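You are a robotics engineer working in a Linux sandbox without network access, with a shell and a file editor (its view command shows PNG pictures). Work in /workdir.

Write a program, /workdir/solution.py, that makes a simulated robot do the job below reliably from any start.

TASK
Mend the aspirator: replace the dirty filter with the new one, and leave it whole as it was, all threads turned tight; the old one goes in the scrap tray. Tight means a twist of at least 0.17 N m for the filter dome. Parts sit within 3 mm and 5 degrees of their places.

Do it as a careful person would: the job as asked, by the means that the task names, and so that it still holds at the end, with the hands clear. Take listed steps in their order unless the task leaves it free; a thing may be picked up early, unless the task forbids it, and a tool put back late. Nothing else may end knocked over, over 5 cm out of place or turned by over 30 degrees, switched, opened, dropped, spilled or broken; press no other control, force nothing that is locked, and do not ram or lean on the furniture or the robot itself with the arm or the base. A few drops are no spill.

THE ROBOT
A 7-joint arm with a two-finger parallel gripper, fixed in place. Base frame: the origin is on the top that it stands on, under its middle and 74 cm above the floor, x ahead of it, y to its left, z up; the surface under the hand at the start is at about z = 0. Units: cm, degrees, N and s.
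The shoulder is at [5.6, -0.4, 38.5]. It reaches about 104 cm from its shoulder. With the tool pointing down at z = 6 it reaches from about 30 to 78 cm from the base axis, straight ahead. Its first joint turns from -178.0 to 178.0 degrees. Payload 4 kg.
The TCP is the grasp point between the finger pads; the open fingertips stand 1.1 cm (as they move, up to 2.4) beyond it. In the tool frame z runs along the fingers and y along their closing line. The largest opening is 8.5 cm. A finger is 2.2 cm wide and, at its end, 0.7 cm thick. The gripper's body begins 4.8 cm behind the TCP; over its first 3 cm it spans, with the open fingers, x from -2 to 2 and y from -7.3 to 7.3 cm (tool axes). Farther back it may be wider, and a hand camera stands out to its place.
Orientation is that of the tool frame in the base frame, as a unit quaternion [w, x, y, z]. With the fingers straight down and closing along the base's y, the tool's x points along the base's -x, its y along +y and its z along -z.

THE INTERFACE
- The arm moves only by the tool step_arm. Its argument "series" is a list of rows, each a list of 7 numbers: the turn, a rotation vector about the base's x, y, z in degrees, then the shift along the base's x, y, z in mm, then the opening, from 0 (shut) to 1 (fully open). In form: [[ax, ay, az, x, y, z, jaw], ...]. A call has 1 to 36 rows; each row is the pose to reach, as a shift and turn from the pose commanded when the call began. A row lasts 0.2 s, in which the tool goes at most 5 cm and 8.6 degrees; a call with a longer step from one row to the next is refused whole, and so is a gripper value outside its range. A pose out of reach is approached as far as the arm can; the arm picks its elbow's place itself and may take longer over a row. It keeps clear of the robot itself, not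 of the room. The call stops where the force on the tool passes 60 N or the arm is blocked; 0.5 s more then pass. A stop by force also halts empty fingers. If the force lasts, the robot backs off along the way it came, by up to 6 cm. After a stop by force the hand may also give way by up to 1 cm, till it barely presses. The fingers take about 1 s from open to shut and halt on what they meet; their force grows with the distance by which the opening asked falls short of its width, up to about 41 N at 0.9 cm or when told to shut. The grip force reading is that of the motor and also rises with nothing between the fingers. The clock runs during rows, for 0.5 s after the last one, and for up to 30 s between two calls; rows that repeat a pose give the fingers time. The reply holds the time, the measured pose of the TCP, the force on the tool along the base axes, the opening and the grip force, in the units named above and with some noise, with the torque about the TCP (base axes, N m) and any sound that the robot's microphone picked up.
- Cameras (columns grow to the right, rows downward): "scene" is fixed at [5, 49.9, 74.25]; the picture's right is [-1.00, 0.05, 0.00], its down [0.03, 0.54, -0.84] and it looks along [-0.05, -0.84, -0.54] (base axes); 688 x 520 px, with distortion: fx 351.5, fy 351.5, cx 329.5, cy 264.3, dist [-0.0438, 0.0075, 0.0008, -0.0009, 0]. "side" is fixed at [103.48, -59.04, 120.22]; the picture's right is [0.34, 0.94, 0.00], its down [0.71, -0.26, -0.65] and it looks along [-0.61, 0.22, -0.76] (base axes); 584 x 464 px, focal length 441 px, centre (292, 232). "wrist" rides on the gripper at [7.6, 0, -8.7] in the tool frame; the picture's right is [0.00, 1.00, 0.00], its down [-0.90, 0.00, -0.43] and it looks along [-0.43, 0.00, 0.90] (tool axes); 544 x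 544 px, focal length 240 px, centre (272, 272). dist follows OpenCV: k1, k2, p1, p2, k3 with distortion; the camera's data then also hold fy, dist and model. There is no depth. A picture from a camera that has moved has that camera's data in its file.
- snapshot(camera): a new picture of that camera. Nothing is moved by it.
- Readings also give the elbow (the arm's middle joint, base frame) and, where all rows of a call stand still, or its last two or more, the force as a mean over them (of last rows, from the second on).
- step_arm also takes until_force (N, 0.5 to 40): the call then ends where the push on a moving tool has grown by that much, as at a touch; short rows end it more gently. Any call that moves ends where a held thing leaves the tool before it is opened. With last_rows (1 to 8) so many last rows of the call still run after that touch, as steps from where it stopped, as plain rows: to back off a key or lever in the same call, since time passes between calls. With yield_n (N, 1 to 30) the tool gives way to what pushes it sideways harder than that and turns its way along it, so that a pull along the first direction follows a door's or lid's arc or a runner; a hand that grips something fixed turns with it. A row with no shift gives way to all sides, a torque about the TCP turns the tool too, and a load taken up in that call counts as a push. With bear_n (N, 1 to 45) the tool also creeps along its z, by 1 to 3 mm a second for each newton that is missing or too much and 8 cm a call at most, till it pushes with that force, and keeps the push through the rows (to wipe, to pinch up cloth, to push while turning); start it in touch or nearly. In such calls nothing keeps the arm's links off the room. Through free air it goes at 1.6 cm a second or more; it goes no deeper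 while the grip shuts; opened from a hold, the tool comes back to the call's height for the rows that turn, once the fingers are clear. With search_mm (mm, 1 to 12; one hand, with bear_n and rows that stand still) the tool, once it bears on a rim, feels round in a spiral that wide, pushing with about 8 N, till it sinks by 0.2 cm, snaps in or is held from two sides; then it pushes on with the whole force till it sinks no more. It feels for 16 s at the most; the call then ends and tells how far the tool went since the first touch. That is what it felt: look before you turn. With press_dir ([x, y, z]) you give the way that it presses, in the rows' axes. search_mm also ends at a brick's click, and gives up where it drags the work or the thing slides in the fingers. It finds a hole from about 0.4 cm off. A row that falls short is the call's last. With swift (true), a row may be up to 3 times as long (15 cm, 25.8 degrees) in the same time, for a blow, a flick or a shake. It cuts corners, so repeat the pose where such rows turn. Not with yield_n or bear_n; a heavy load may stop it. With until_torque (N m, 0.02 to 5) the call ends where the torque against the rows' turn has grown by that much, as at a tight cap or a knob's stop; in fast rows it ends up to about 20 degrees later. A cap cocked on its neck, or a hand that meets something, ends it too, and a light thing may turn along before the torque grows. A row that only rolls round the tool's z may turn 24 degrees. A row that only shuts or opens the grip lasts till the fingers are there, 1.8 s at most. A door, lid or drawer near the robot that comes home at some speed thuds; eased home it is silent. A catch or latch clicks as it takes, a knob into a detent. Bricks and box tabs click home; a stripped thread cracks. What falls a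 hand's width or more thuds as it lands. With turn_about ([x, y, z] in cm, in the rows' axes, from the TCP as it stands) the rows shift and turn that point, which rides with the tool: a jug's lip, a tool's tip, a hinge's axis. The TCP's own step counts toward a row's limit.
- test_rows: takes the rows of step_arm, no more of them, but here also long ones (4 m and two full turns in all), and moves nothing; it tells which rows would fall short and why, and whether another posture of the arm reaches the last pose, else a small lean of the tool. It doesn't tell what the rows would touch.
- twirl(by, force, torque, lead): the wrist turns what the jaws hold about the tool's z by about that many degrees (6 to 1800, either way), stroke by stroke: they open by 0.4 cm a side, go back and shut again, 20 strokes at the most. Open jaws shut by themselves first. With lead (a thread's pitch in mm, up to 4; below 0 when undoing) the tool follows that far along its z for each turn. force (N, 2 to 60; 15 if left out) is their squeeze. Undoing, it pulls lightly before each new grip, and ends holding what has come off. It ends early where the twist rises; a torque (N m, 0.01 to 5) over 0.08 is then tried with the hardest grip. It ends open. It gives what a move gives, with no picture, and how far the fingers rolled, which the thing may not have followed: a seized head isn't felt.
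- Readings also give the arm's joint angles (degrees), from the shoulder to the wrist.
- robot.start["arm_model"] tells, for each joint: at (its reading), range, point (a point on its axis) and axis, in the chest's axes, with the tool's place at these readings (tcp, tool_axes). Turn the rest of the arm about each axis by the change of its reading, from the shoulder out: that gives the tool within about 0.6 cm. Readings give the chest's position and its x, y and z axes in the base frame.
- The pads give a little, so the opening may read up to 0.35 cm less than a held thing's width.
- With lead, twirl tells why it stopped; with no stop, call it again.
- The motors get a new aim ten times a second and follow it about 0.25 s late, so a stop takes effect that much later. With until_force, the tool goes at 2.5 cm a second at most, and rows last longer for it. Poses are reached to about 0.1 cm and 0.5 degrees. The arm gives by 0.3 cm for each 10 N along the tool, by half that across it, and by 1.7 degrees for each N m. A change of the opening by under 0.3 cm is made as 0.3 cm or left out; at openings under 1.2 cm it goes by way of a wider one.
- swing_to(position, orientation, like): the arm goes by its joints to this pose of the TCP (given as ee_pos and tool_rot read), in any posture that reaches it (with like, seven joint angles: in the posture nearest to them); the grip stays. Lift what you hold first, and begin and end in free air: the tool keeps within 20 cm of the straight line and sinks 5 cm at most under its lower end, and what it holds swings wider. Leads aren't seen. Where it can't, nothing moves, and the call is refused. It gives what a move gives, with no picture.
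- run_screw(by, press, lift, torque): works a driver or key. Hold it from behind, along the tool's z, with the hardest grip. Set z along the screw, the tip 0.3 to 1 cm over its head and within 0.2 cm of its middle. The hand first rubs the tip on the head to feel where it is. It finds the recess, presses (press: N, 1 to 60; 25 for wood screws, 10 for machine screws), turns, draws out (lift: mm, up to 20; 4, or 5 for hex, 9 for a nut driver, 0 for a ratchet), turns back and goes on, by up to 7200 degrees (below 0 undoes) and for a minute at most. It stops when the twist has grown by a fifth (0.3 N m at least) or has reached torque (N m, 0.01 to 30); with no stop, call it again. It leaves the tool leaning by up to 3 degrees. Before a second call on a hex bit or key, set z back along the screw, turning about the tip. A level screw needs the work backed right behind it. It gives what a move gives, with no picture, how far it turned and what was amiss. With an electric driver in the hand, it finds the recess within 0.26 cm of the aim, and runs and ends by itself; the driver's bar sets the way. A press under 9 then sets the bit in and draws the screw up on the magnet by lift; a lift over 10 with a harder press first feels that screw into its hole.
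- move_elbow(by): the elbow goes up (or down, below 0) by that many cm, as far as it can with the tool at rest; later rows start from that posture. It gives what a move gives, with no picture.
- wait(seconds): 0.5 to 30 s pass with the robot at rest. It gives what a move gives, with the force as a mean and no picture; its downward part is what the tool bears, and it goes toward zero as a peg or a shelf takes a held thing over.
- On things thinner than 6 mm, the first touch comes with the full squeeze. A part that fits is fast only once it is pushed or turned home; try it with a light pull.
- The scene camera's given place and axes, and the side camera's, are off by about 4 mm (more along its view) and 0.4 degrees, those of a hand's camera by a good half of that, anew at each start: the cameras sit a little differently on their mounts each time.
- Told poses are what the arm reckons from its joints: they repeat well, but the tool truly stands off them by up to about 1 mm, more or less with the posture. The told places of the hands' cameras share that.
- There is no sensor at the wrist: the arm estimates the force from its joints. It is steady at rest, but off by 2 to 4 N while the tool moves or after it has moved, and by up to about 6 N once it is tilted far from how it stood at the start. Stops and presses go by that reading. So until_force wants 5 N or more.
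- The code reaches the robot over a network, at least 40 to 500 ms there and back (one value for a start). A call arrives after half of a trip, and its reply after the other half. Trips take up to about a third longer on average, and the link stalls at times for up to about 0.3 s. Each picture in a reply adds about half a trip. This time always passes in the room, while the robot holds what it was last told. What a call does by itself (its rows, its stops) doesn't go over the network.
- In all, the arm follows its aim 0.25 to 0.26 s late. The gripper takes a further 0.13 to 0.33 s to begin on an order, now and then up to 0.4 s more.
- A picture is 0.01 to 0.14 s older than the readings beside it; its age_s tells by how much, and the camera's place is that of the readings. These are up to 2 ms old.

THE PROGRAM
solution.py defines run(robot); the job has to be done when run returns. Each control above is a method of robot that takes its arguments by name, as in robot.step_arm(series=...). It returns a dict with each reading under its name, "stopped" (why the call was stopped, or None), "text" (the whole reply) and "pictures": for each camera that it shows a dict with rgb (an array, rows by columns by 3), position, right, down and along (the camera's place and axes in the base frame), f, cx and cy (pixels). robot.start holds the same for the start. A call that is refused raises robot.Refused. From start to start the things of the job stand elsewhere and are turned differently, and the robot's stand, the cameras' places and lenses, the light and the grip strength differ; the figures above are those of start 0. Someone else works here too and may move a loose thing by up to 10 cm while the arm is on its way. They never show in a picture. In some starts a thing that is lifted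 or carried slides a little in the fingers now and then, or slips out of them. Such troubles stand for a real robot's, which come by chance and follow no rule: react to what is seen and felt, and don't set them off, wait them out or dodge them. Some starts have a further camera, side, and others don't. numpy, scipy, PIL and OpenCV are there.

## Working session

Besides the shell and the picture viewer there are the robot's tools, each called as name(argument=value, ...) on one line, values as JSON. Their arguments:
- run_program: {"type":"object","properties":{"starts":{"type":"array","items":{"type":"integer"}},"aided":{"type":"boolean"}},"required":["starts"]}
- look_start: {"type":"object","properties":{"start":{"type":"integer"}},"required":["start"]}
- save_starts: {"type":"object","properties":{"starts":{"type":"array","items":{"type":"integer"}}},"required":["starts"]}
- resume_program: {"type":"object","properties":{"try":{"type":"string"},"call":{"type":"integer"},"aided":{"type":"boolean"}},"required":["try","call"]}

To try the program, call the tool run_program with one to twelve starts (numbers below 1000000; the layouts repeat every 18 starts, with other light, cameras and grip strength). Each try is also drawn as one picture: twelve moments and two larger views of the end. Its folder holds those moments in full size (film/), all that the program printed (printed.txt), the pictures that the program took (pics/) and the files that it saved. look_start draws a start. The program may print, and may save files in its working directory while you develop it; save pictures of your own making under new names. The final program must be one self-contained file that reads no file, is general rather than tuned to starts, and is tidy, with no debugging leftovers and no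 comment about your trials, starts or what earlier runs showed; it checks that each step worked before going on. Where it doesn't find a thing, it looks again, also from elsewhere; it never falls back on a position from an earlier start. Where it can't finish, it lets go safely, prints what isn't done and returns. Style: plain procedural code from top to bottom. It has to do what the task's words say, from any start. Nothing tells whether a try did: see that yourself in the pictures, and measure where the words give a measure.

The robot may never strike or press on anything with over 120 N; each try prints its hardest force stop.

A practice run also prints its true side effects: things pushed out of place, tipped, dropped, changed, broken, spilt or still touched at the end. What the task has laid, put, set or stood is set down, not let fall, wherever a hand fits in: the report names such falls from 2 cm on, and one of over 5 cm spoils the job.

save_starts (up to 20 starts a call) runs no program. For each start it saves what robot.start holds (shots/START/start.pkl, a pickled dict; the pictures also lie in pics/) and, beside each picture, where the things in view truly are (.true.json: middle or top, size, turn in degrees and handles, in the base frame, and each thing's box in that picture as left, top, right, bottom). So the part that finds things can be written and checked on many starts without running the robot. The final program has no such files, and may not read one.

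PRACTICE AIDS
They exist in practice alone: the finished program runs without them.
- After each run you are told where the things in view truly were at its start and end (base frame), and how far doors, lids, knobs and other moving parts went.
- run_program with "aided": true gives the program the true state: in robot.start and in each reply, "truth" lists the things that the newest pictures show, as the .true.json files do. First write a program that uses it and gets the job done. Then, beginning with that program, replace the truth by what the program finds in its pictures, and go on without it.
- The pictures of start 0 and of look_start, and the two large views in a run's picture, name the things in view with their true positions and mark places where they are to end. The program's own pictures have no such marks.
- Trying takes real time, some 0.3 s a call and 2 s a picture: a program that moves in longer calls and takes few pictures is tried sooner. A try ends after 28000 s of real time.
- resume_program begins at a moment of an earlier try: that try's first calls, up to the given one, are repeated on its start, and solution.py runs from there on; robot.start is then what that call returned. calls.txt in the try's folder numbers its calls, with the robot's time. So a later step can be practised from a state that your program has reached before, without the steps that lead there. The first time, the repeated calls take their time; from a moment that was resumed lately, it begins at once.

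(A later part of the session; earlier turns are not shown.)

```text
21 SNAP 9 snap_new [('aspirat', [61.5, -8.8, 4.2], 136.0, 0), ('new fil', [76.8, -36.1, 1.4], 149.0, 90), ('filter ', [57.6, -5.9, 9.1], 136.0, 0), ('dirty f', [57.6, -5.9, 9.1], 136.0, 0)]
22 step_arm travel 28  time: 46.5 | ee_pos: [64.77, -29.98, 7.38] | force: [-0.1, -0.7, 1.4] | moment: [0.22, -0.02, 0.06] | grip_width: 8.51 | grasp_force: 0.1 | joint angles: [-15.6, 69.8, 31.1, 54.1, -33.2, 63.3, -83.4]
23 move_elbow travel 0 {'by': 30} time: 48.1 | ee_pos: [64.79, -29.99, 7.4] | force: [0.2, -0.6, 2.0] | moment: [0.31, 0.07, 0.1] | grip_width: 8.51 | grasp_force: 0.0 | joint angles: [-22.3, 67.8, 13.0, 53.5, -14.4, 59.8, -92.4] | out of reach, approached as far as the arm can: row 1
24 SNAP 10 snap_new [('aspirat', [61.5, -8.8, 4.2], 136.0, 0), ('new fil', [76.8, -36.1, 1.4], 149.0, 90), ('filter ', [57.6, -5.9, 9.1], 136.0, 0), ('dirty f', [57.6, -5.9, 9.1], 136.0, 0)]

start 9: the program ran to its end; ended at 58 s after 24 calls; force stops 0; side effects: none; picture: runs/011_start9/film.png
truly, at the start (base frame, cm): aspirator middle [50.6, -6.7, 4.2], turned 145.0 degrees; new filter middle [64.0, -23.0, 2.3], turned 116.0 degrees; filter dome middle [46.3, -4.4, 9.1], turned 145.0 degrees; dirty filter middle [46.3, -4.4, 9.1], turned 145.0 degrees; scrap tray top [34.1, 4.5, 0.4], turned 135.0 degrees; filter leaflet middle [27.1, -23.8, 13.3], turned 137.0 degrees; filter board middle [61.7, -23.0, 0.5], turned 124.0 degrees; scrap tray middle [34.1, 4.5, 1.4], turned 135.0 degrees
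truly, at the end (base frame, cm): aspirator middle [50.6, -6.7, 4.2], turned 145.0 degrees; new filter middle [64.0, -23.0, 2.3], turned 116.0 degrees; filter dome middle [46.3, -4.4, 9.1], turned 145.0 degrees; dirty filter middle [46.3, -4.4, 9.1], turned 145.0 degrees; scrap tray top [34.1, 4.5, 0.4], turned 135.0 degrees; filter board middle [61.7, -23.0, 0.5], turned 124.0 degrees; filter leaflet middle [27.1, -23.8, 13.3], turned 137.0 degrees; scrap tray middle [34.1, 4.5, 1.4], turned 135.0 degrees
1, 10.8, 113.3, -11.0, 33.8, -109.1] | out of reach, approached as far as the arm can: row 1
14 SNAP 6 snap_cal [('aspirat', [50.6, -6.7, 4.2], 145.0, 0), ('new fil', [64.0, -23.0, 2.3], 116.0, 90), ('filter ', [46.3, -4.4, 9.1], 145.0, 0), ('dirty f', [46.3, -4.4, 9.1], 145.0, 0)]
15 step_arm travel 20  time: 37.0 | ee_pos: [34.11, 4.49, 13.95] | force: [1.9, 1.0, 0.8] | moment: [-0.11, 0.45, 0.06] | grip_width: 8.52 | grasp_force: 0.0 | joint angles: [-6.0, 30.8, -19.4, 135.8, 33.8, 17.5, -34.1]
16 SNAP 7 snap_tray [('aspirat', [50.6, -6.7, 4.2], 145.0, 0), ('new fil', [64.0, -23.0, 2.3], 116.0, 90), ('filter ', [46.3, -4.4, 9.1], 145.0, 0), ('dirty f', [46.3, -4.4, 9.1], 145.0, 0)]
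17 step_arm travel 15  time: 41.4 | ee_pos: [59.35, -21.25, 14.34] | force: [-0.3, 1.0, 1.6] | moment: [-0.1, 0.16, 0.07] | grip_width: 8.52 | grasp_force: 0.0 | joint angles: [-32.5, 53.6, -20.6, 76.2, 20.4, 54.1, -14.0]
18 SNAP 8 snap_new [('aspirat', [50.6, -6.7, 4.2], 145.0, 0), ('new fil', [64.0, -23.0, 2.3], 116.0, 90), ('filter ', [46.3, -4.4, 9.1], 145.0, 0), ('dirty f', [46.3, -4.4, 9.1], 145.0, 0)]
19 step_arm travel 16  time: 45.9 | ee_pos: [63.99, -22.91, 8.34] | force: [0.7, 1.2, 0.4] | moment: [-0.05, 0.18, 0.14] | grip_width: 8.52 | grasp_force: 0.1 | joint angles: [-38.7, 69.2, -40.9, 63.7, 44.0, 61.6, 74.9]
20 move_elbow travel 0 {'by': 30} time: 48.0 | ee_pos: [63.98, -22.91, 8.34] | force: [1.2, 0.4, 0.3] | moment: [0.04, 0.39, 0.19] | grip_width: 8.52 | grasp_force: 0.0 | joint angles: [-29.2, 63.6, -16.6, 64.3, 18.2, 54.5, 88.8] | out of reach, approached as far as the arm can: row 1
21 SNAP 9 snap_new [('aspirat', [50.6, -6.7, 4.2], 145.0, 0), ('new fil', [64.0, -23.0, 2.3], 116.0, 90), ('filter ', [46.3, -4.4, 9.1], 145.0, 0), ('dirty f', [46.3, -4.4, 9.1], 145.0, 0)]
22 step_arm travel 28  time: 55.0 | ee_pos: [64.07, -23.01, 8.25] | force: [1.4, 0.1, 2.5] | moment: [0.14, 0.51, 0.06] | grip_width: 8.52 | grasp_force: 0.0 | joint angles: [-8.8, 64.3, 28.7, 65.4, -30.8, 57.3, -81.5]
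23 move_elbow travel 0 {'by': 30} time: 56.8 | ee_pos: [64.08, -23.03, 8.27] | force: [1.2, 1.2, 0.5] | moment: [-0.07, 0.31, 0.14] | grip_width: 8.52 | grasp_force: 0.0 | joint angles: [-16.3, 62.4, 11.9, 64.9, -12.9, 53.8, -91.8] | out of reach, approached as far as the arm can: row 1
24 SNAP 10 snap_new [('aspirat', [50.6, -6.7, 4.2], 145.0, 0), ('new fil', [64.0, -23.0, 2.3], 116.0, 90), ('filter ', [46.3, -4.4, 9.1], 145.0, 0), ('dirty f', [46.3, -4.4, 9.1], 145.0, 0)]

start 11: the program crashed; ended at 29 s after 15 calls; force stops 0; side effects: none; picture: runs/011_start11/film.png
truly, at the start (base frame, cm): aspirator middle [56.6, 9.7, 4.2], turned 35.0 degrees; new filter middle [38.5, -3.2, 2.3], turned 155.0 degrees; filter dome middle [60.2, 13.0, 9.1], turned 35.0 degrees; dirty filter middle [60.2, 13.0, 9.1], turned 35.0 degrees; scrap tray top [73.9, 29.3, 0.4], turned 70.0 degrees; filter leaflet middle [44.0, 32.9, 13.3], turned 35.0 degrees; filter board middle [42.8, -1.8, 0.5], turned 44.0 degrees; scrap tray middle [73.9, 29.3, 1.4], turned 70.0 degrees
truly, at the end (base frame, cm): aspirator middle [56.6, 9.7, 4.2], turned 35.0 degrees; new filter middle [38.5, -3.2, 2.3], turned 155.0 degrees; filter dome middle [60.2, 13.0, 9.1], turned 35.0 degrees; dirty filter middle [60.2, 13.0, 9.1], turned 35.0 degrees; scrap tray top [73.9, 29.3, 0.4], turned 70.0 degrees; filter leaflet middle [44.0, 32.9, 13.3], turned 35.0 degrees; scrap tray middle [73.9, 29.3, 1.4], turned 70.0 degrees; filter board middle [42.8, -1.8, 0.5], turned 44.0 degrees
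 0)]
8 step_arm travel 18  time: 17.4 | ee_pos: [60.18, 12.98, 16.07] | force: [-0.1, 1.4, 1.6] | moment: [-0.18, 0.01, 0.06] | grip_width: 8.53 | grasp_force: 0.1 | joint angles: [-5.0, 53.4, -35.0, 80.1, 33.4, 56.9, 96.2]
9 move_elbow travel 0 {'by': 30} time: 19.1 | ee_pos: [60.16, 12.98, 16.07] | force: [-0.7, 0.7, 0.8] | moment: [0.03, -0.05, 0.04] | grip_width: 8.53 | grasp_force: 0.2 | joint angles: [7.5, 48.5, -10.5, 80.8, 10.1, 51.5, 112.7] | out of reach, approached as far as the arm can: row 1
10 SNAP 4 snap_cal [('aspirat', [56.6, 9.7, 4.2], 35.0, 0), ('new fil', [38.5, -3.2, 2.3], 155.0, 90), ('filter ', [60.2, 13.0, 9.1], 35.0, 0), ('dirty f', [60.2, 13.0, 9.1], 35.0, 0)]
11 step_arm travel 17  time: 23.2 | ee_pos: [60.25, 12.96, 16.09] | force: [-0.9, -0.2, 2.0] | moment: [0.17, -0.02, -0.04] | grip_width: 8.53 | grasp_force: 0.1 | joint angles: [23.9, 48.7, 19.5, 81.5, -18.7, 53.0, 14.0]
12 SNAP 5 snap_cal [('aspirat', [56.6, 9.7, 4.2], 35.0, 0), ('new fil', [38.5, -3.2, 2.3], 155.0, 90), ('filter ', [60.2, 13.0, 9.1], 35.0, 0), ('dirty f', [60.2, 13.0, 9.1], 35.0, 0)]
13 step_arm travel 16  time: 27.0 | ee_pos: [60.18, 12.98, 16.1] | force: [1.5, 0.5, -0.6] | moment: [0.07, 0.17, 0.07] | grip_width: 8.53 | grasp_force: 0.1 | joint angles: [38.5, 55.6, 48.8, 81.9, -44.4, 62.9, -88.4]
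14 move_elbow travel 0 {'by': 30} time: 29.0 | ee_pos: [60.2, 12.99, 16.12] | force: [-0.1, 0.8, -1.1] | moment: [0.06, 0.05, 0.0] | grip_width: 8.53 | grasp_force: 0.1 | joint angles: [21.2, 48.3, 14.4, 81.0, -13.8, 52.6, -109.6] | out of reach, approached as far as the arm can: row 1
15 SNAP 6 snap_cal [('aspirat', [56.6, 9.7, 4.2], 35.0, 0), ('new fil', [38.5, -3.2, 2.3], 155.0, 90), ('filter ', [60.2, 13.0, 9.1], 35.0, 0), ('dirty f', [60.2, 13.0, 9.1], 35.0, 0)]
Traceback (most recent call last):
  File "solution.py", line 365, in run
    c = np.array([*state['tray'][:2], 14]); travel(c, tool_axes(bearing(c))); snap_tray()
                                            ~~~~~~^^^^^^^^^^^^^^^^^^^^^^^^^^
  File "solution.py", line 269, in travel
    send(route(tcp, axes, but))
         ~~~~~^^^^^^^^^^^^^^^^
  File "solution.py", line 262, in route
    raise Stuck("there is no free way for the arm")
<run_path>.Stuck: there is no free way for the arm

start 12: the program crashed; ended at 32 s after 15 calls; force stops 0; side effects: none; picture: runs/011_start12/film.png
truly, at the start (base frame, cm): aspirator middle [31.3, 49.0, 4.2], turned 82.0 degrees; new filter middle [33.5, 32.8, 2.3], turned -98.0 degrees; filter dome middle [31.4, 53.9, 9.1], turned 82.0 degrees; dirty filter middle [31.4, 53.9, 9.1], turned 82.0 degrees; scrap tray top [30.7, 68.9, 0.4], turned 88.0 degrees; filter leaflet middle [6.7, 56.8, 13.3], turned 84.0 degrees; scrap tray middle [30.7, 68.9, 1.4], turned 88.0 degrees; filter board middle [30.2, 31.1, 0.5], turned 101.0 degrees
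truly, at the end (base frame, cm): aspirator middle [31.3, 49.0, 4.2], turned 82.0 degrees; new filter middle [33.5, 32.8, 2.3], turned -98.0 degrees; filter dome middle [31.4, 53.9, 9.1], turned 82.0 degrees; dirty filter middle [31.4, 53.9, 9.1], turned 82.0 degrees; scrap tray top [30.7, 68.9, 0.4], turned 88.0 degrees; scrap tray middle [30.7, 68.9, 1.4], turned 88.0 degrees; filter leaflet middle [6.7, 56.8, 13.3], turned 84.0 degrees; filter board middle [30.2, 31.1, 0.5], turned 101.0 degrees
32, 0.06] | grip_width: 8.51 | grasp_force: 0.4 | joint angles: [67.4, 47.7, 5.4, 68.1, -4.3, 64.3, 2.8]
8 SNAP 3 snap_cal [('aspirat', [31.3, 49.0, 4.2], 82.0, 0), ('new fil', [33.5, 32.8, 2.3], -98.0, 90), ('filter ', [31.4, 53.9, 9.1], 82.0, 0), ('dirty f', [31.4, 53.9, 9.1], 82.0, 0)]
9 step_arm travel 19  time: 20.1 | ee_pos: [31.38, 53.95, 16.06] | force: [0.9, 1.1, 2.0] | moment: [-0.19, 0.28, -0.03] | grip_width: 8.51 | grasp_force: 0.0 | joint angles: [54.3, 54.3, -21.1, 70.7, 19.8, 58.2, 107.2]
10 SNAP 4 snap_cal [('aspirat', [31.3, 49.0, 4.2], 82.0, 0), ('new fil', [33.5, 32.8, 2.3], -98.0, 90), ('filter ', [31.4, 53.9, 9.1], 82.0, 0), ('dirty f', [31.4, 53.9, 9.1], 82.0, 0)]
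11 step_arm travel 17  time: 24.7 | ee_pos: [31.38, 53.87, 16.07] | force: [0.7, 1.7, 0.4] | moment: [-0.37, 0.37, -0.18] | grip_width: 8.51 | grasp_force: 0.0 | joint angles: [68.5, 52.3, 8.0, 71.1, -7.9, 57.2, 5.5]
12 SNAP 5 snap_cal [('aspirat', [31.3, 49.0, 4.2], 82.0, 0), ('new fil', [33.5, 32.8, 2.3], -98.0, 90), ('filter ', [31.4, 53.9, 9.1], 82.0, 0), ('dirty f', [31.4, 53.9, 9.1], 82.0, 0)]
13 step_arm travel 17  time: 29.3 | ee_pos: [31.42, 53.91, 16.11] | force: [1.7, 2.8, 1.3] | moment: [-0.46, -0.01, -0.24] | grip_width: 8.51 | grasp_force: 0.1 | joint angles: [82.2, 55.8, 36.3, 71.9, -33.5, 62.6, -98.3]
14 move_elbow travel 0 {'by': 30} time: 31.5 | ee_pos: [31.46, 53.94, 16.12] | force: [0.1, 1.6, 1.5] | moment: [-0.33, 0.0, -0.09] | grip_width: 8.51 | grasp_force: 0.0 | joint angles: [67.0, 52.3, 4.8, 70.7, -4.5, 57.3, -116.9] | out of reach, approached as far as the arm can: row 1
15 SNAP 6 snap_cal [('aspirat', [31.3, 49.0, 4.2], 82.0, 0), ('new fil', [33.5, 32.8, 2.3], -98.0, 90), ('filter ', [31.4, 53.9, 9.1], 82.0, 0), ('dirty f', [31.4, 53.9, 9.1], 82.0, 0)]
Traceback (most recent call last):
  File "solution.py", line 365, in run
    c = np.array([*state['tray'][:2], 14]); travel(c, tool_axes(bearing(c))); snap_tray()
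                                            ~~~~~~^^^^^^^^^^^^^^^^^^^^^^^^^^
  File "solution.py", line 269, in travel
    send(route(tcp, axes, but))
         ~~~~~^^^^^^^^^^^^^^^^
  File "solution.py", line 262, in route
    raise Stuck("there is no free way for the arm")
<run_path>.Stuck: there is no free way for the arm

start 15: the program ran to its end; ended at 63 s after 24 calls; force stops 0; side effects: none; picture: runs/011_start15/film.png
truly, at the start (base frame, cm): aspirator middle [23.8, 44.9, 4.2], turned 67.0 degrees; new filter middle [-2.6, 46.3, 1.4], turned 108.0 degrees; filter dome middle [25.2, 49.5, 9.1], turned 67.0 degrees; dirty filter middle [25.2, 49.5, 9.1], turned 67.0 degrees; scrap tray top [34.3, 66.2, 0.4], turned 37.0 degrees; filter board middle [3.5, 31.5, 0.5], turned 32.0 degrees; filter leaflet middle [12.9, 72.1, 13.3], turned 49.0 degrees; scrap tray middle [34.3, 66.2, 1.4], turned 37.0 degrees
truly, at the end (base frame, cm): aspirator middle [23.8, 44.9, 4.2], turned 67.0 degrees; new filter middle [-2.6, 46.3, 1.4], turned 108.0 degrees; filter dome middle [25.2, 49.5, 9.1], turned 67.0 degrees; dirty filter middle [25.2, 49.5, 9.1], turned 67.0 degrees; scrap tray top [34.3, 66.2, 0.4], turned 37.0 degrees; filter board middle [3.5, 31.5, 0.5], turned 32.0 degrees; filter leaflet middle [12.9, 72.1, 13.3], turned 49.0 degrees; scrap tray middle [34.3, 66.2, 1.4], turned 37.0 degrees
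[0.1, 0.04, 0.12] | grip_width: 8.51 | grasp_force: 0.0 | joint angles: [77.8, 45.6, 15.3, 87.5, -14.4, 49.0, -107.9] | out of reach, approached as far as the arm can: row 1
14 SNAP 6 snap_cal [('aspirat', [23.8, 44.9, 4.2], 67.0, 0), ('new fil', [-2.6, 46.3, 1.4], 108.0, 90), ('filter ', [25.2, 49.5, 9.1], 67.0, 0), ('dirty f', [25.2, 49.5, 9.1], 67.0, 0)]
15 step_arm travel 17  time: 38.8 | ee_pos: [34.23, 66.17, 13.97] | force: [-0.5, 0.7, -0.8] | moment: [0.07, -0.23, 0.15] | grip_width: 8.51 | grasp_force: 0.1 | joint angles: [65.5, 75.8, -9.0, 21.8, 9.1, 82.5, -2.4]
16 SNAP 7 snap_tray [('aspirat', [23.8, 44.9, 4.2], 67.0, 0), ('new fil', [-2.6, 46.3, 1.4], 108.0, 90), ('filter ', [25.2, 49.5, 9.1], 67.0, 0), ('dirty f', [25.2, 49.5, 9.1], 67.0, 0)]
17 step_arm travel 18  time: 44.3 | ee_pos: [-1.6, 41.38, 13.45] | force: [-1.2, 0.5, -1.5] | moment: [-0.02, -0.27, 0.17] | grip_width: 8.51 | grasp_force: 0.0 | joint angles: [88.9, 40.0, -16.3, 110.4, 19.2, 32.6, -17.4]
18 SNAP 8 snap_new [('aspirat', [23.8, 44.9, 4.2], 67.0, 0), ('new fil', [-2.6, 46.3, 1.4], 108.0, 90), ('filter ', [25.2, 49.5, 9.1], 67.0, 0), ('dirty f', [25.2, 49.5, 9.1], 67.0, 0)]
19 step_arm travel 16  time: 49.3 | ee_pos: [-2.67, 46.23, 7.38] | force: [0.3, -0.4, -1.0] | moment: [0.28, 0.12, 0.14] | grip_width: 8.51 | grasp_force: 0.1 | joint angles: [77.3, 56.8, -37.2, 101.0, 50.7, 40.4, 57.8]
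20 move_elbow travel 0 {'by': 30} time: 51.7 | ee_pos: [-2.64, 46.23, 7.36] | force: [-0.4, 0.1, -1.0] | moment: [0.13, -0.09, 0.18] | grip_width: 8.51 | grasp_force: 0.0 | joint angles: [91.9, 50.4, -12.8, 101.7, 19.6, 29.9, 83.1] | out of reach, approached as far as the arm can: row 1
21 SNAP 9 snap_new [('aspirat', [23.8, 44.9, 4.2], 67.0, 0), ('new fil', [-2.6, 46.3, 1.4], 108.0, 90), ('filter ', [25.2, 49.5, 9.1], 67.0, 0), ('dirty f', [25.2, 49.5, 9.1], 67.0, 0)]
22 step_arm travel 36  time: 60.8 | ee_pos: [-2.6, 46.39, 10.37] | force: [-0.2, -0.8, -0.7] | moment: [0.22, -0.18, 0.12] | grip_width: 8.51 | grasp_force: 0.0 | joint angles: [99.9, 45.8, -0.8, 101.5, 1.3, 32.5, -101.1]
23 step_arm travel 1  time: 62.0 | ee_pos: [-2.58, 46.38, 7.39] | force: [-0.6, -1.0, -1.0] | moment: [0.28, -0.15, 0.24] | grip_width: 8.51 | grasp_force: 0.0 | joint angles: [100.0, 49.4, -0.6, 101.7, 1.2, 28.7, -101.0]
24 SNAP 10 snap_new [('aspirat', [23.8, 44.9, 4.2], 67.0, 0), ('new fil', [-2.6, 46.3, 1.4], 108.0, 90), ('filter ', [25.2, 49.5, 9.1], 67.0, 0), ('dirty f', [25.2, 49.5, 9.1], 67.0, 0)]

start 16: the program ran to its end; ended at 62 s after 24 calls; force stops 0; side effects: none; picture: runs/011_start16/film.png
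truly, at the start (base frame, cm): aspirator middle [55.5, -16.3, 4.2], turned 127.0 degrees; new filter middle [66.8, -35.6, 2.3], turned -81.0 degrees; filter dome middle [52.1, -12.9, 9.1], turned 127.0 degrees; dirty filter middle [52.1, -12.9, 9.1], turned 127.0 degrees; scrap tray top [35.5, -2.6, 0.4], turned 122.0 degrees
truly, at the end (base frame, cm): aspirator middle [55.5, -16.3, 4.2], turned 127.0 degrees; new filter middle [66.8, -35.6, 2.3], turned -81.0 degrees; filter dome middle [52.1, -12.9, 9.1], turned 127.0 degrees; dirty filter middle [52.1, -12.9, 9.1], turned 127.0 degrees; scrap tray top [35.5, -2.6, 0.4], turned 122.0 degrees; filter board middle [63.4, -33.3, 0.5], turned 133.0 degrees; filter leaflet middle [29.3, -35.0, 13.3], turned 124.0 degrees; scrap tray middle [35.5, -2.6, 1.4], turned 122.0 degrees
2, -107.4] | out of reach, approached as far as the arm can: row 1
14 SNAP 6 snap_cal [('aspirat', [55.5, -16.3, 4.2], 127.0, 0), ('new fil', [66.8, -35.6, 2.3], -81.0, 90), ('filter ', [52.1, -12.9, 9.1], 127.0, 0), ('dirty f', [52.1, -12.9, 9.1], 127.0, 0)]
15 step_arm travel 19  time: 39.5 | ee_pos: [35.5, -2.59, 13.94] | force: [0.2, -0.2, 1.4] | moment: [-0.04, 0.02, 0.11] | grip_width: 8.52 | grasp_force: 0.0 | joint angles: [-17.1, 30.8, -15.5, 133.7, 25.8, 18.0, -25.5]
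16 SNAP 7 snap_tray [('aspirat', [55.5, -16.3, 4.2], 127.0, 0), ('new fil', [66.8, -35.6, 2.3], -81.0, 90), ('filter ', [52.1, -12.9, 9.1], 127.0, 0), ('dirty f', [52.1, -12.9, 9.1], 127.0, 0)]
17 step_arm travel 16  time: 44.8 | ee_pos: [62.49, -33.06, 14.33] | force: [0.1, -0.6, -1.5] | moment: [0.07, 0.02, 0.07] | grip_width: 8.52 | grasp_force: 0.0 | joint angles: [-36.5, 62.6, -16.0, 53.4, 15.7, 65.7, -8.2]
18 SNAP 8 snap_new [('aspirat', [55.5, -16.3, 4.2], 127.0, 0), ('new fil', [66.8, -35.6, 2.3], -81.0, 90), ('filter ', [52.1, -12.9, 9.1], 127.0, 0), ('dirty f', [52.1, -12.9, 9.1], 127.0, 0)]
19 step_arm travel 16  time: 49.7 | ee_pos: [62.95, -33.33, 8.24] | force: [-0.6, -0.7, 0.2] | moment: [0.06, -0.03, 0.06] | grip_width: 8.52 | grasp_force: 0.0 | joint angles: [-42.3, 71.2, -33.5, 52.6, 35.7, 64.3, 83.0]
20 move_elbow travel 0 {'by': 30} time: 52.1 | ee_pos: [62.93, -33.36, 8.28] | force: [0.4, -0.4, -0.8] | moment: [0.09, 0.04, 0.12] | grip_width: 8.52 | grasp_force: 0.0 | joint angles: [-34.0, 67.4, -9.5, 53.0, 10.4, 60.1, 94.9] | out of reach, approached as far as the arm can: row 1
21 SNAP 9 snap_new [('aspirat', [55.5, -16.3, 4.2], 127.0, 0), ('new fil', [66.8, -35.6, 2.3], -81.0, 90), ('filter ', [52.1, -12.9, 9.1], 127.0, 0), ('dirty f', [52.1, -12.9, 9.1], 127.0, 0)]
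22 step_arm travel 27  time: 59.4 | ee_pos: [62.98, -33.29, 8.31] | force: [-0.1, -1.4, -1.1] | moment: [0.14, -0.06, 0.04] | grip_width: 8.52 | grasp_force: 0.0 | joint angles: [-18.4, 69.0, 31.7, 54.1, -32.7, 64.0, -84.1]
23 move_elbow travel 0 {'by': 30} time: 61.4 | ee_pos: [62.95, -33.39, 8.31] | force: [0.1, 0.1, -0.3] | moment: [-0.04, -0.13, 0.1] | grip_width: 8.52 | grasp_force: 0.1 | joint angles: [-25.7, 67.0, 12.3, 53.5, -12.7, 60.4, -93.6] | out of reach, approached as far as the arm can: row 1
24 SNAP 10 snap_new [('aspirat', [55.5, -16.3, 4.2], 127.0, 0), ('new fil', [66.8, -35.6, 2.3], -81.0, 90), ('filter ', [52.1, -12.9, 9.1], 127.0, 0), ('dirty f', [52.1, -12.9, 9.1], 127.0, 0)]
```

```bash
cd /workdir && ls && cat src/00_head.py src/10_motion.py
```

```text
a.png
b.png
ex1.py
ex2.py
ex3.py
ex4.py
ex5.py
ex6.py
geo.py
kin.py
lib.py
m_scene0.png
m_scene1.png
m_scene2.png
m_side0.png
m_side1.png
m_side2.png
m_wrist0.png
m_wrist1.png
m_wrist2.png
mont.py
pics
runs
shots
show.sh
solution.py
src
start0
summ.py
"""Replace the aspirator's dirty filter with the new one and screw the dome back on."""
import itertools

import cv2
import numpy as np
from scipy.optimize import least_squares, minimize
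from scipy.spatial.transform import Rotation

# Lengths are in cm, angles in degrees, forces in N.
UP = np.array([0.0, 0.0, 1.0])
FINGERS_DOWN = np.diag([1.0, -1.0, -1.0])
SHOULDER = np.array([6.0, 0.0, 38.5])
UPPER_ARM, FOREARM, HAND = 42.1, 31.4, 31.0
FULL_OPENING = 8.5

HOUSING = dict(half=(10.0, 6.0), top=5.8, seat=(4.8, 0.0))
TRAY = dict(half=(6.5, 5.0), top=2.8, floor=0.4)
LEAFLET = dict(half=(21.0, 9.65), top=26.5, slope=0.577)

# The three round parts. A part's axis points from its open end to its closed end.
PARTS = {
    "new filter": dict(radius=1.4, half=2.1, opening=4.6, hold=1.7),
    "dirty filter": dict(radius=1.4, half=2.1, opening=4.6, hold=1.7),
    "filter dome": dict(radius=2.6, half=3.3, opening=7.6, hold=0.9),
}
SEATED_Z = 9.1
THREAD_PITCH_MM = 4.0
TIGHT_NM = 0.3

state = {}


class Stuck(Exception):
    """The job cannot be carried on."""


class Slipped(Exception):
    """The held part has left the fingers."""


# ---------------------------------------------------------------- geometry

def wrap(angle):
    return (angle + 180.0) % 360.0 - 180.0


def unit(vector):
    return vector / np.linalg.norm(vector)


def level(heading):
    return np.array([np.cos(np.radians(heading)), np.sin(np.radians(heading)), 0.0])


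def heading_of(vector):
    return float(np.degrees(np.arctan2(vector[1], vector[0])))


def bearing(point):
    return heading_of(point[:2] - SHOULDER[:2])


def tool_axes(heading, lean=0.0, roll=0.0):
    """The camera's side faces the heading; a positive lean raises the camera."""
    return Rotation.from_euler("ZXY", [heading, roll, -lean], degrees=True).as_matrix() @ FINGERS_DOWN


def tool_angles(axes):
    heading, roll, pitch = Rotation.from_matrix(axes @ FINGERS_DOWN).as_euler("ZXY", degrees=True)
    return np.array([heading, -pitch, roll])


def to_world(place, points):
    """Points given in the frame of a place (x, y, yaw) on the table."""
    return np.asarray(points, float) @ np.array([level(place[2]), level(place[2] + 90), UP]) + [place[0], place[1], 0]


def to_local(place, points):
    return (points - [place[0], place[1], 0]) @ np.array([level(place[2]), level(place[2] + 90), UP]).T


def seat():
    return to_world(state["housing"], [*state["seat offset"], SEATED_Z])


def fingertip(opening):
    """How far the fingertips stand beyond the TCP."""
    return np.sqrt(5.7 ** 2 - (opening / 2 - 0.63) ** 2) - 3.3


def posture(tcp, axes):
    """Elbow, wrist and the three wrist joints' angles with the elbow up; None if out of reach."""
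    wrist = tcp - HAND * axes[:, 2]
    span = np.linalg.norm(wrist - SHOULDER)
    if not 27.0 < span < UPPER_ARM + FOREARM - 0.7:
        return None
    outward, sideways = level(bearing(wrist)), level(bearing(wrist) + 90)
    rise = np.arcsin((wrist - SHOULDER)[2] / span)
    rise += np.arccos((UPPER_ARM ** 2 + span ** 2 - FOREARM ** 2) / (2 * UPPER_ARM * span))
    elbow = SHOULDER + UPPER_ARM * (np.cos(rise) * outward + np.sin(rise) * UP)
    forearm = unit(wrist - elbow)
    hinge = unit(np.cross(forearm, axes[:, 2]) + 1e-9 * sideways)
    hinge *= np.sign(hinge @ sideways)
    swivel = np.degrees(np.arccos(min(1.0, hinge @ sideways)))
    bend = np.degrees(np.arctan2(np.cross(forearm, axes[:, 2]) @ hinge, forearm @ axes[:, 2]))
    spin = np.degrees(np.arctan2(hinge @ axes[:, 0], -hinge @ axes[:, 1]))
    return elbow, wrist, (swivel, bend, spin)


def hand_spheres(opening):
    """Spheres (x, y, z, radius) in the tool frame that cover the hand and its cameras."""
    pad, tip = opening / 2 + 0.4, fingertip(opening) - 0.4
    groups = [((-0.7, 0.7), (-pad, pad), (tip, tip - 1.2, tip - 2.4), 0.4),
              ((-0.7, 0.7), (-pad - 1.1, pad + 1.1), (tip - 4.6,), 1.3),
              ((0,), (-5.3, -2.7, 0, 2.7, 5.3), (-6.6,), 2.1),
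              ((0,), (-1.5, 1.5), (-11.5,), 4.2),
              ((-3.8,), (0,), (-10.5,), 1.8),
              ((7.8,), (0,), (-9.9,), 2.4),
              ((6.2,), (-3, 0, 3), (-15.5,), 2.3),
              ((0,), (0,), (-16, -21, -26), 4.8)]
    return np.array([(*centre, radius) for *grid, radius in groups for centre in itertools.product(*grid)])


def box_distance(points, place, half, top):
    local = to_local(place, points)
    excess = np.c_[np.abs(local[:, :2]) - half, local[:, 2] - top]
    return np.linalg.norm(np.maximum(excess, 0), axis=1) + np.minimum(excess.max(axis=1), 0)


def obstacle_distance(points, but=()):
    """Distance of each point from the nearest thing that stands on the table."""
    gaps = [box_distance(points, (0, 0, 0), (17.0, 17.0), 14.0)]
    if "housing" in state and "housing" not in but:
        gaps.append(box_distance(points, state["housing"], HOUSING["half"], HOUSING["top"]))
        gaps.append(box_distance(points, state["housing"], (7.6, 2.8), HOUSING["top"] + 1.2))
        gaps.append(box_distance(points, (*seat()[:2], 0), (0.5, 0.5), 8.5))
        gaps.append(box_distance(points, (*to_world(state["housing"], [6.3, -6.6, 0])[:2], 0), (0.8, 0.8), 4.0))
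    if "tray" in state and "tray" not in but:
        gaps.append(box_distance(points, state["tray"], TRAY["half"], TRAY["top"]))
    if "leaflet" in state:
        local = to_local(state["leaflet"], points)
        face = (LEAFLET["slope"] * local[:, 2] - local[:, 1] - LEAFLET["half"][1]) / np.hypot(1, LEAFLET["slope"])
        gaps.append(np.maximum(box_distance(points, state["leaflet"], LEAFLET["half"], LEAFLET["top"]), face) - 0.7)
    for name, (centre, axis) in state["parts"].items():
        if name not in but and name != state["held"]:
            along = (points - centre) @ axis
            across = np.linalg.norm(points - centre - np.outer(along, axis), axis=1)
            gaps.append(np.maximum(np.abs(along) - PARTS[name]["half"], across - PARTS[name]["radius"]))
    return np.min(gaps, axis=0)


def clearance(tcp, axes, opening, but=()):
    """Smallest gap between the arm, with what it holds, and the things around; -inf if out of reach."""
    arm = posture(tcp, axes)
    if arm is None or abs(arm[2][1]) > 112:
        return -np.inf
    spheres = hand_spheres(opening)
    if state["held"]:
        part, (centre, axis) = PARTS[state["held"]], state["in hand"]
        ends = [(*(centre + side * (part["half"] - 0.6 * part["radius"]) * axis), 1.15 * part["radius"])
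                for side in (-1, 1)]
        spheres = np.vstack([spheres, ends])
    links = np.vstack([np.linspace(arm[0], arm[1], 5), np.linspace(arm[0], SHOULDER, 5)[1:4]])
    points = np.vstack([spheres[:, :3] @ axes.T + tcp, links])
    radii = np.r_[spheres[:, 3], np.full(len(links), 5.8)]
    return float((obstacle_distance(points, but) - radii).min())


def wrist_at_ease(tcp, axes):
    """Whether the wrist takes this pose well away from its joints' ends."""
    arm = posture(tcp, axes)
    return arm is not None and arm[2][0] < 65 and abs(arm[2][2]) < 158


# ---------------------------------------------------------------- motion

def note(reply):
    w, x, y, z = reply["tool_rot"]
    state.update(reply=reply, tcp=np.array(reply["ee_pos"], float),
                 axes=Rotation.from_quat([x, y, z, w]).as_matrix())
    if state["held"] and reply["grip_width"] < 2 * PARTS[state["held"]]["radius"] - 0.7:
        state["held"] = None
        raise Slipped()
    return reply


def send(poses, **options):
    """Run through poses (tcp, axes) in calls of up to 36 rows; returns the last reply."""
    tcp, axes = state["tcp"], state["axes"]
    for first in range(0, len(poses), 36):
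        batch = poses[first:first + 36]
        rows = [[*Rotation.from_matrix(a @ axes.T).as_rotvec(degrees=True), *(10 * (p - tcp)),
                 state["opening"] / FULL_OPENING] for p, a in batch]
        reply = note(state["robot"].step_arm(series=np.round(rows, 4).tolist(), **options))
        if reply["stopped"] or np.linalg.norm(state["tcp"] - batch[-1][0]) > 2.0:
            break
        tcp, axes = batch[-1]
    return reply


def line(start, goal, step=3.5):
    """Poses on the straight way from one pose to another."""
    turn = Rotation.from_matrix(goal[1] @ start[1].T).as_rotvec(degrees=True)
    count = int(np.ceil(max(np.linalg.norm(goal[0] - start[0]) / step, np.linalg.norm(turn) / 7.5, 1)))
    return [(start[0] + k * (goal[0] - start[0]), Rotation.from_rotvec(k * turn, degrees=True).as_matrix() @ start[1])
            for k in np.arange(1, count + 1) / count]


def arc(start, goal):
    """Poses on the way round the arm's base, with the wrist turned the way that its last joint allows."""
    ends = []
    for tcp, axes in (start, goal):
        heading, lean, roll = tool_angles(axes)
        ends.append([bearing(tcp), np.linalg.norm(tcp[:2] - SHOULDER[:2]), tcp[2],
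                     wrap(heading - bearing(tcp)), lean, roll])
    first, last = np.array(ends)
    first[3] += 360 * round((state["reply"]["joint angles"][6] - first[3]) / 360)
    last[0] = first[0] + wrap(last[0] - first[0])
    change = last - first
    length = np.linalg.norm([np.radians(change[0]) * max(first[1], last[1]), change[1], change[2]])
    turn = np.hypot(change[0] + change[3], abs(change[4]) + abs(change[5]))
    count = int(np.ceil(max(length / 3.5, turn / 7.5, 1)))
    poses = []
    for azimuth, radius, z, spin, lean, roll in np.linspace(first, last, count + 1)[1:]:
        poses.append((SHOULDER * [1, 1, 0] + radius * level(azimuth) + z * UP, tool_axes(azimuth + spin, lean, roll)))
    return poses


def here():
    return state["tcp"], state["axes"]


def shift(tcp, axes=None, step=3.5, **options):
    return send(line(here(), (tcp, state["axes"] if axes is None else axes), step), **options)


def settle(tcp, axes):
    """Take out what a move has left of its error."""
    for _ in range(3):
        if np.linalg.norm(state["tcp"] - tcp) < 0.05:
            break
        send(line(here(), (tcp, axes)) + [(tcp, axes)])


def route(tcp, axes, but=()):
    """The lowest way up, across and down to a pose that keeps clear of everything."""
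    opening = max(state["opening"], state["reply"]["grip_width"])
    best = None
    for lift in (0, 3, 6, 10, 15, 20, 26, 32):
        z = max(state["tcp"][2], tcp[2]) + lift
        rise, drop = (np.r_[state["tcp"][:2], z], state["axes"]), (np.r_[tcp[:2], z], axes)
        across = arc(rise, drop)
        gaps = [clearance(*pose, opening, but) for pose in [rise] + across]
        margin = min(np.array(gaps) + np.r_[1.0, np.zeros(len(across))])
        way = (line(here(), rise) if z > state["tcp"][2] + 0.3 else []) + across
        way += line(drop, (tcp, axes)) if z > tcp[2] else []
        if margin > 2.0:
            return way
        if best is None or margin > best[0]:
            best = margin, way
    if best[0] < 0.3:
        raise Stuck("there is no free way for the arm")
    return best[1]


def travel(tcp, axes, but=()):
    """Go to a pose through free air, and make sure of having got there."""
    for _ in range(3):
        send(route(tcp, axes, but))
        if state["reply"]["elbow"][2] < posture(tcp, axes)[0][2] - 1.5:
            note(state["robot"].move_elbow(by=30))
        turn = Rotation.from_matrix(axes @ state["axes"].T).magnitude()
        if np.linalg.norm(state["tcp"] - tcp) < 0.6 and np.degrees(turn) < 3:
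            return
    raise Stuck("the arm does not get to where it has to go")


def set_opening(opening):
    state["opening"] = min(opening, FULL_OPENING)
    return send([here()] * 2)


def close_on(name):
    """Shut the fingers with their full force; tells whether they found the part's width."""
    width = 2 * PARTS[name]["radius"]
    return abs(set_opening(width - 1.2)["grip_width"] - width) < 0.4


def let_go():
    name, state["held"] = state["held"], None
    if name:
        centre, axis = state["in hand"]
        state["parts"][name] = state["tcp"] + state["axes"] @ centre, state["axes"] @ axis
        set_opening(PARTS[name]["opening"])


def lower_to_touch(distance, force=5.0):
    """Go down slowly by at most this far; tells whether something was touched."""
    return bool(shift(state["tcp"] - distance * UP, step=0.12, until_force=force)["stopped"])
```

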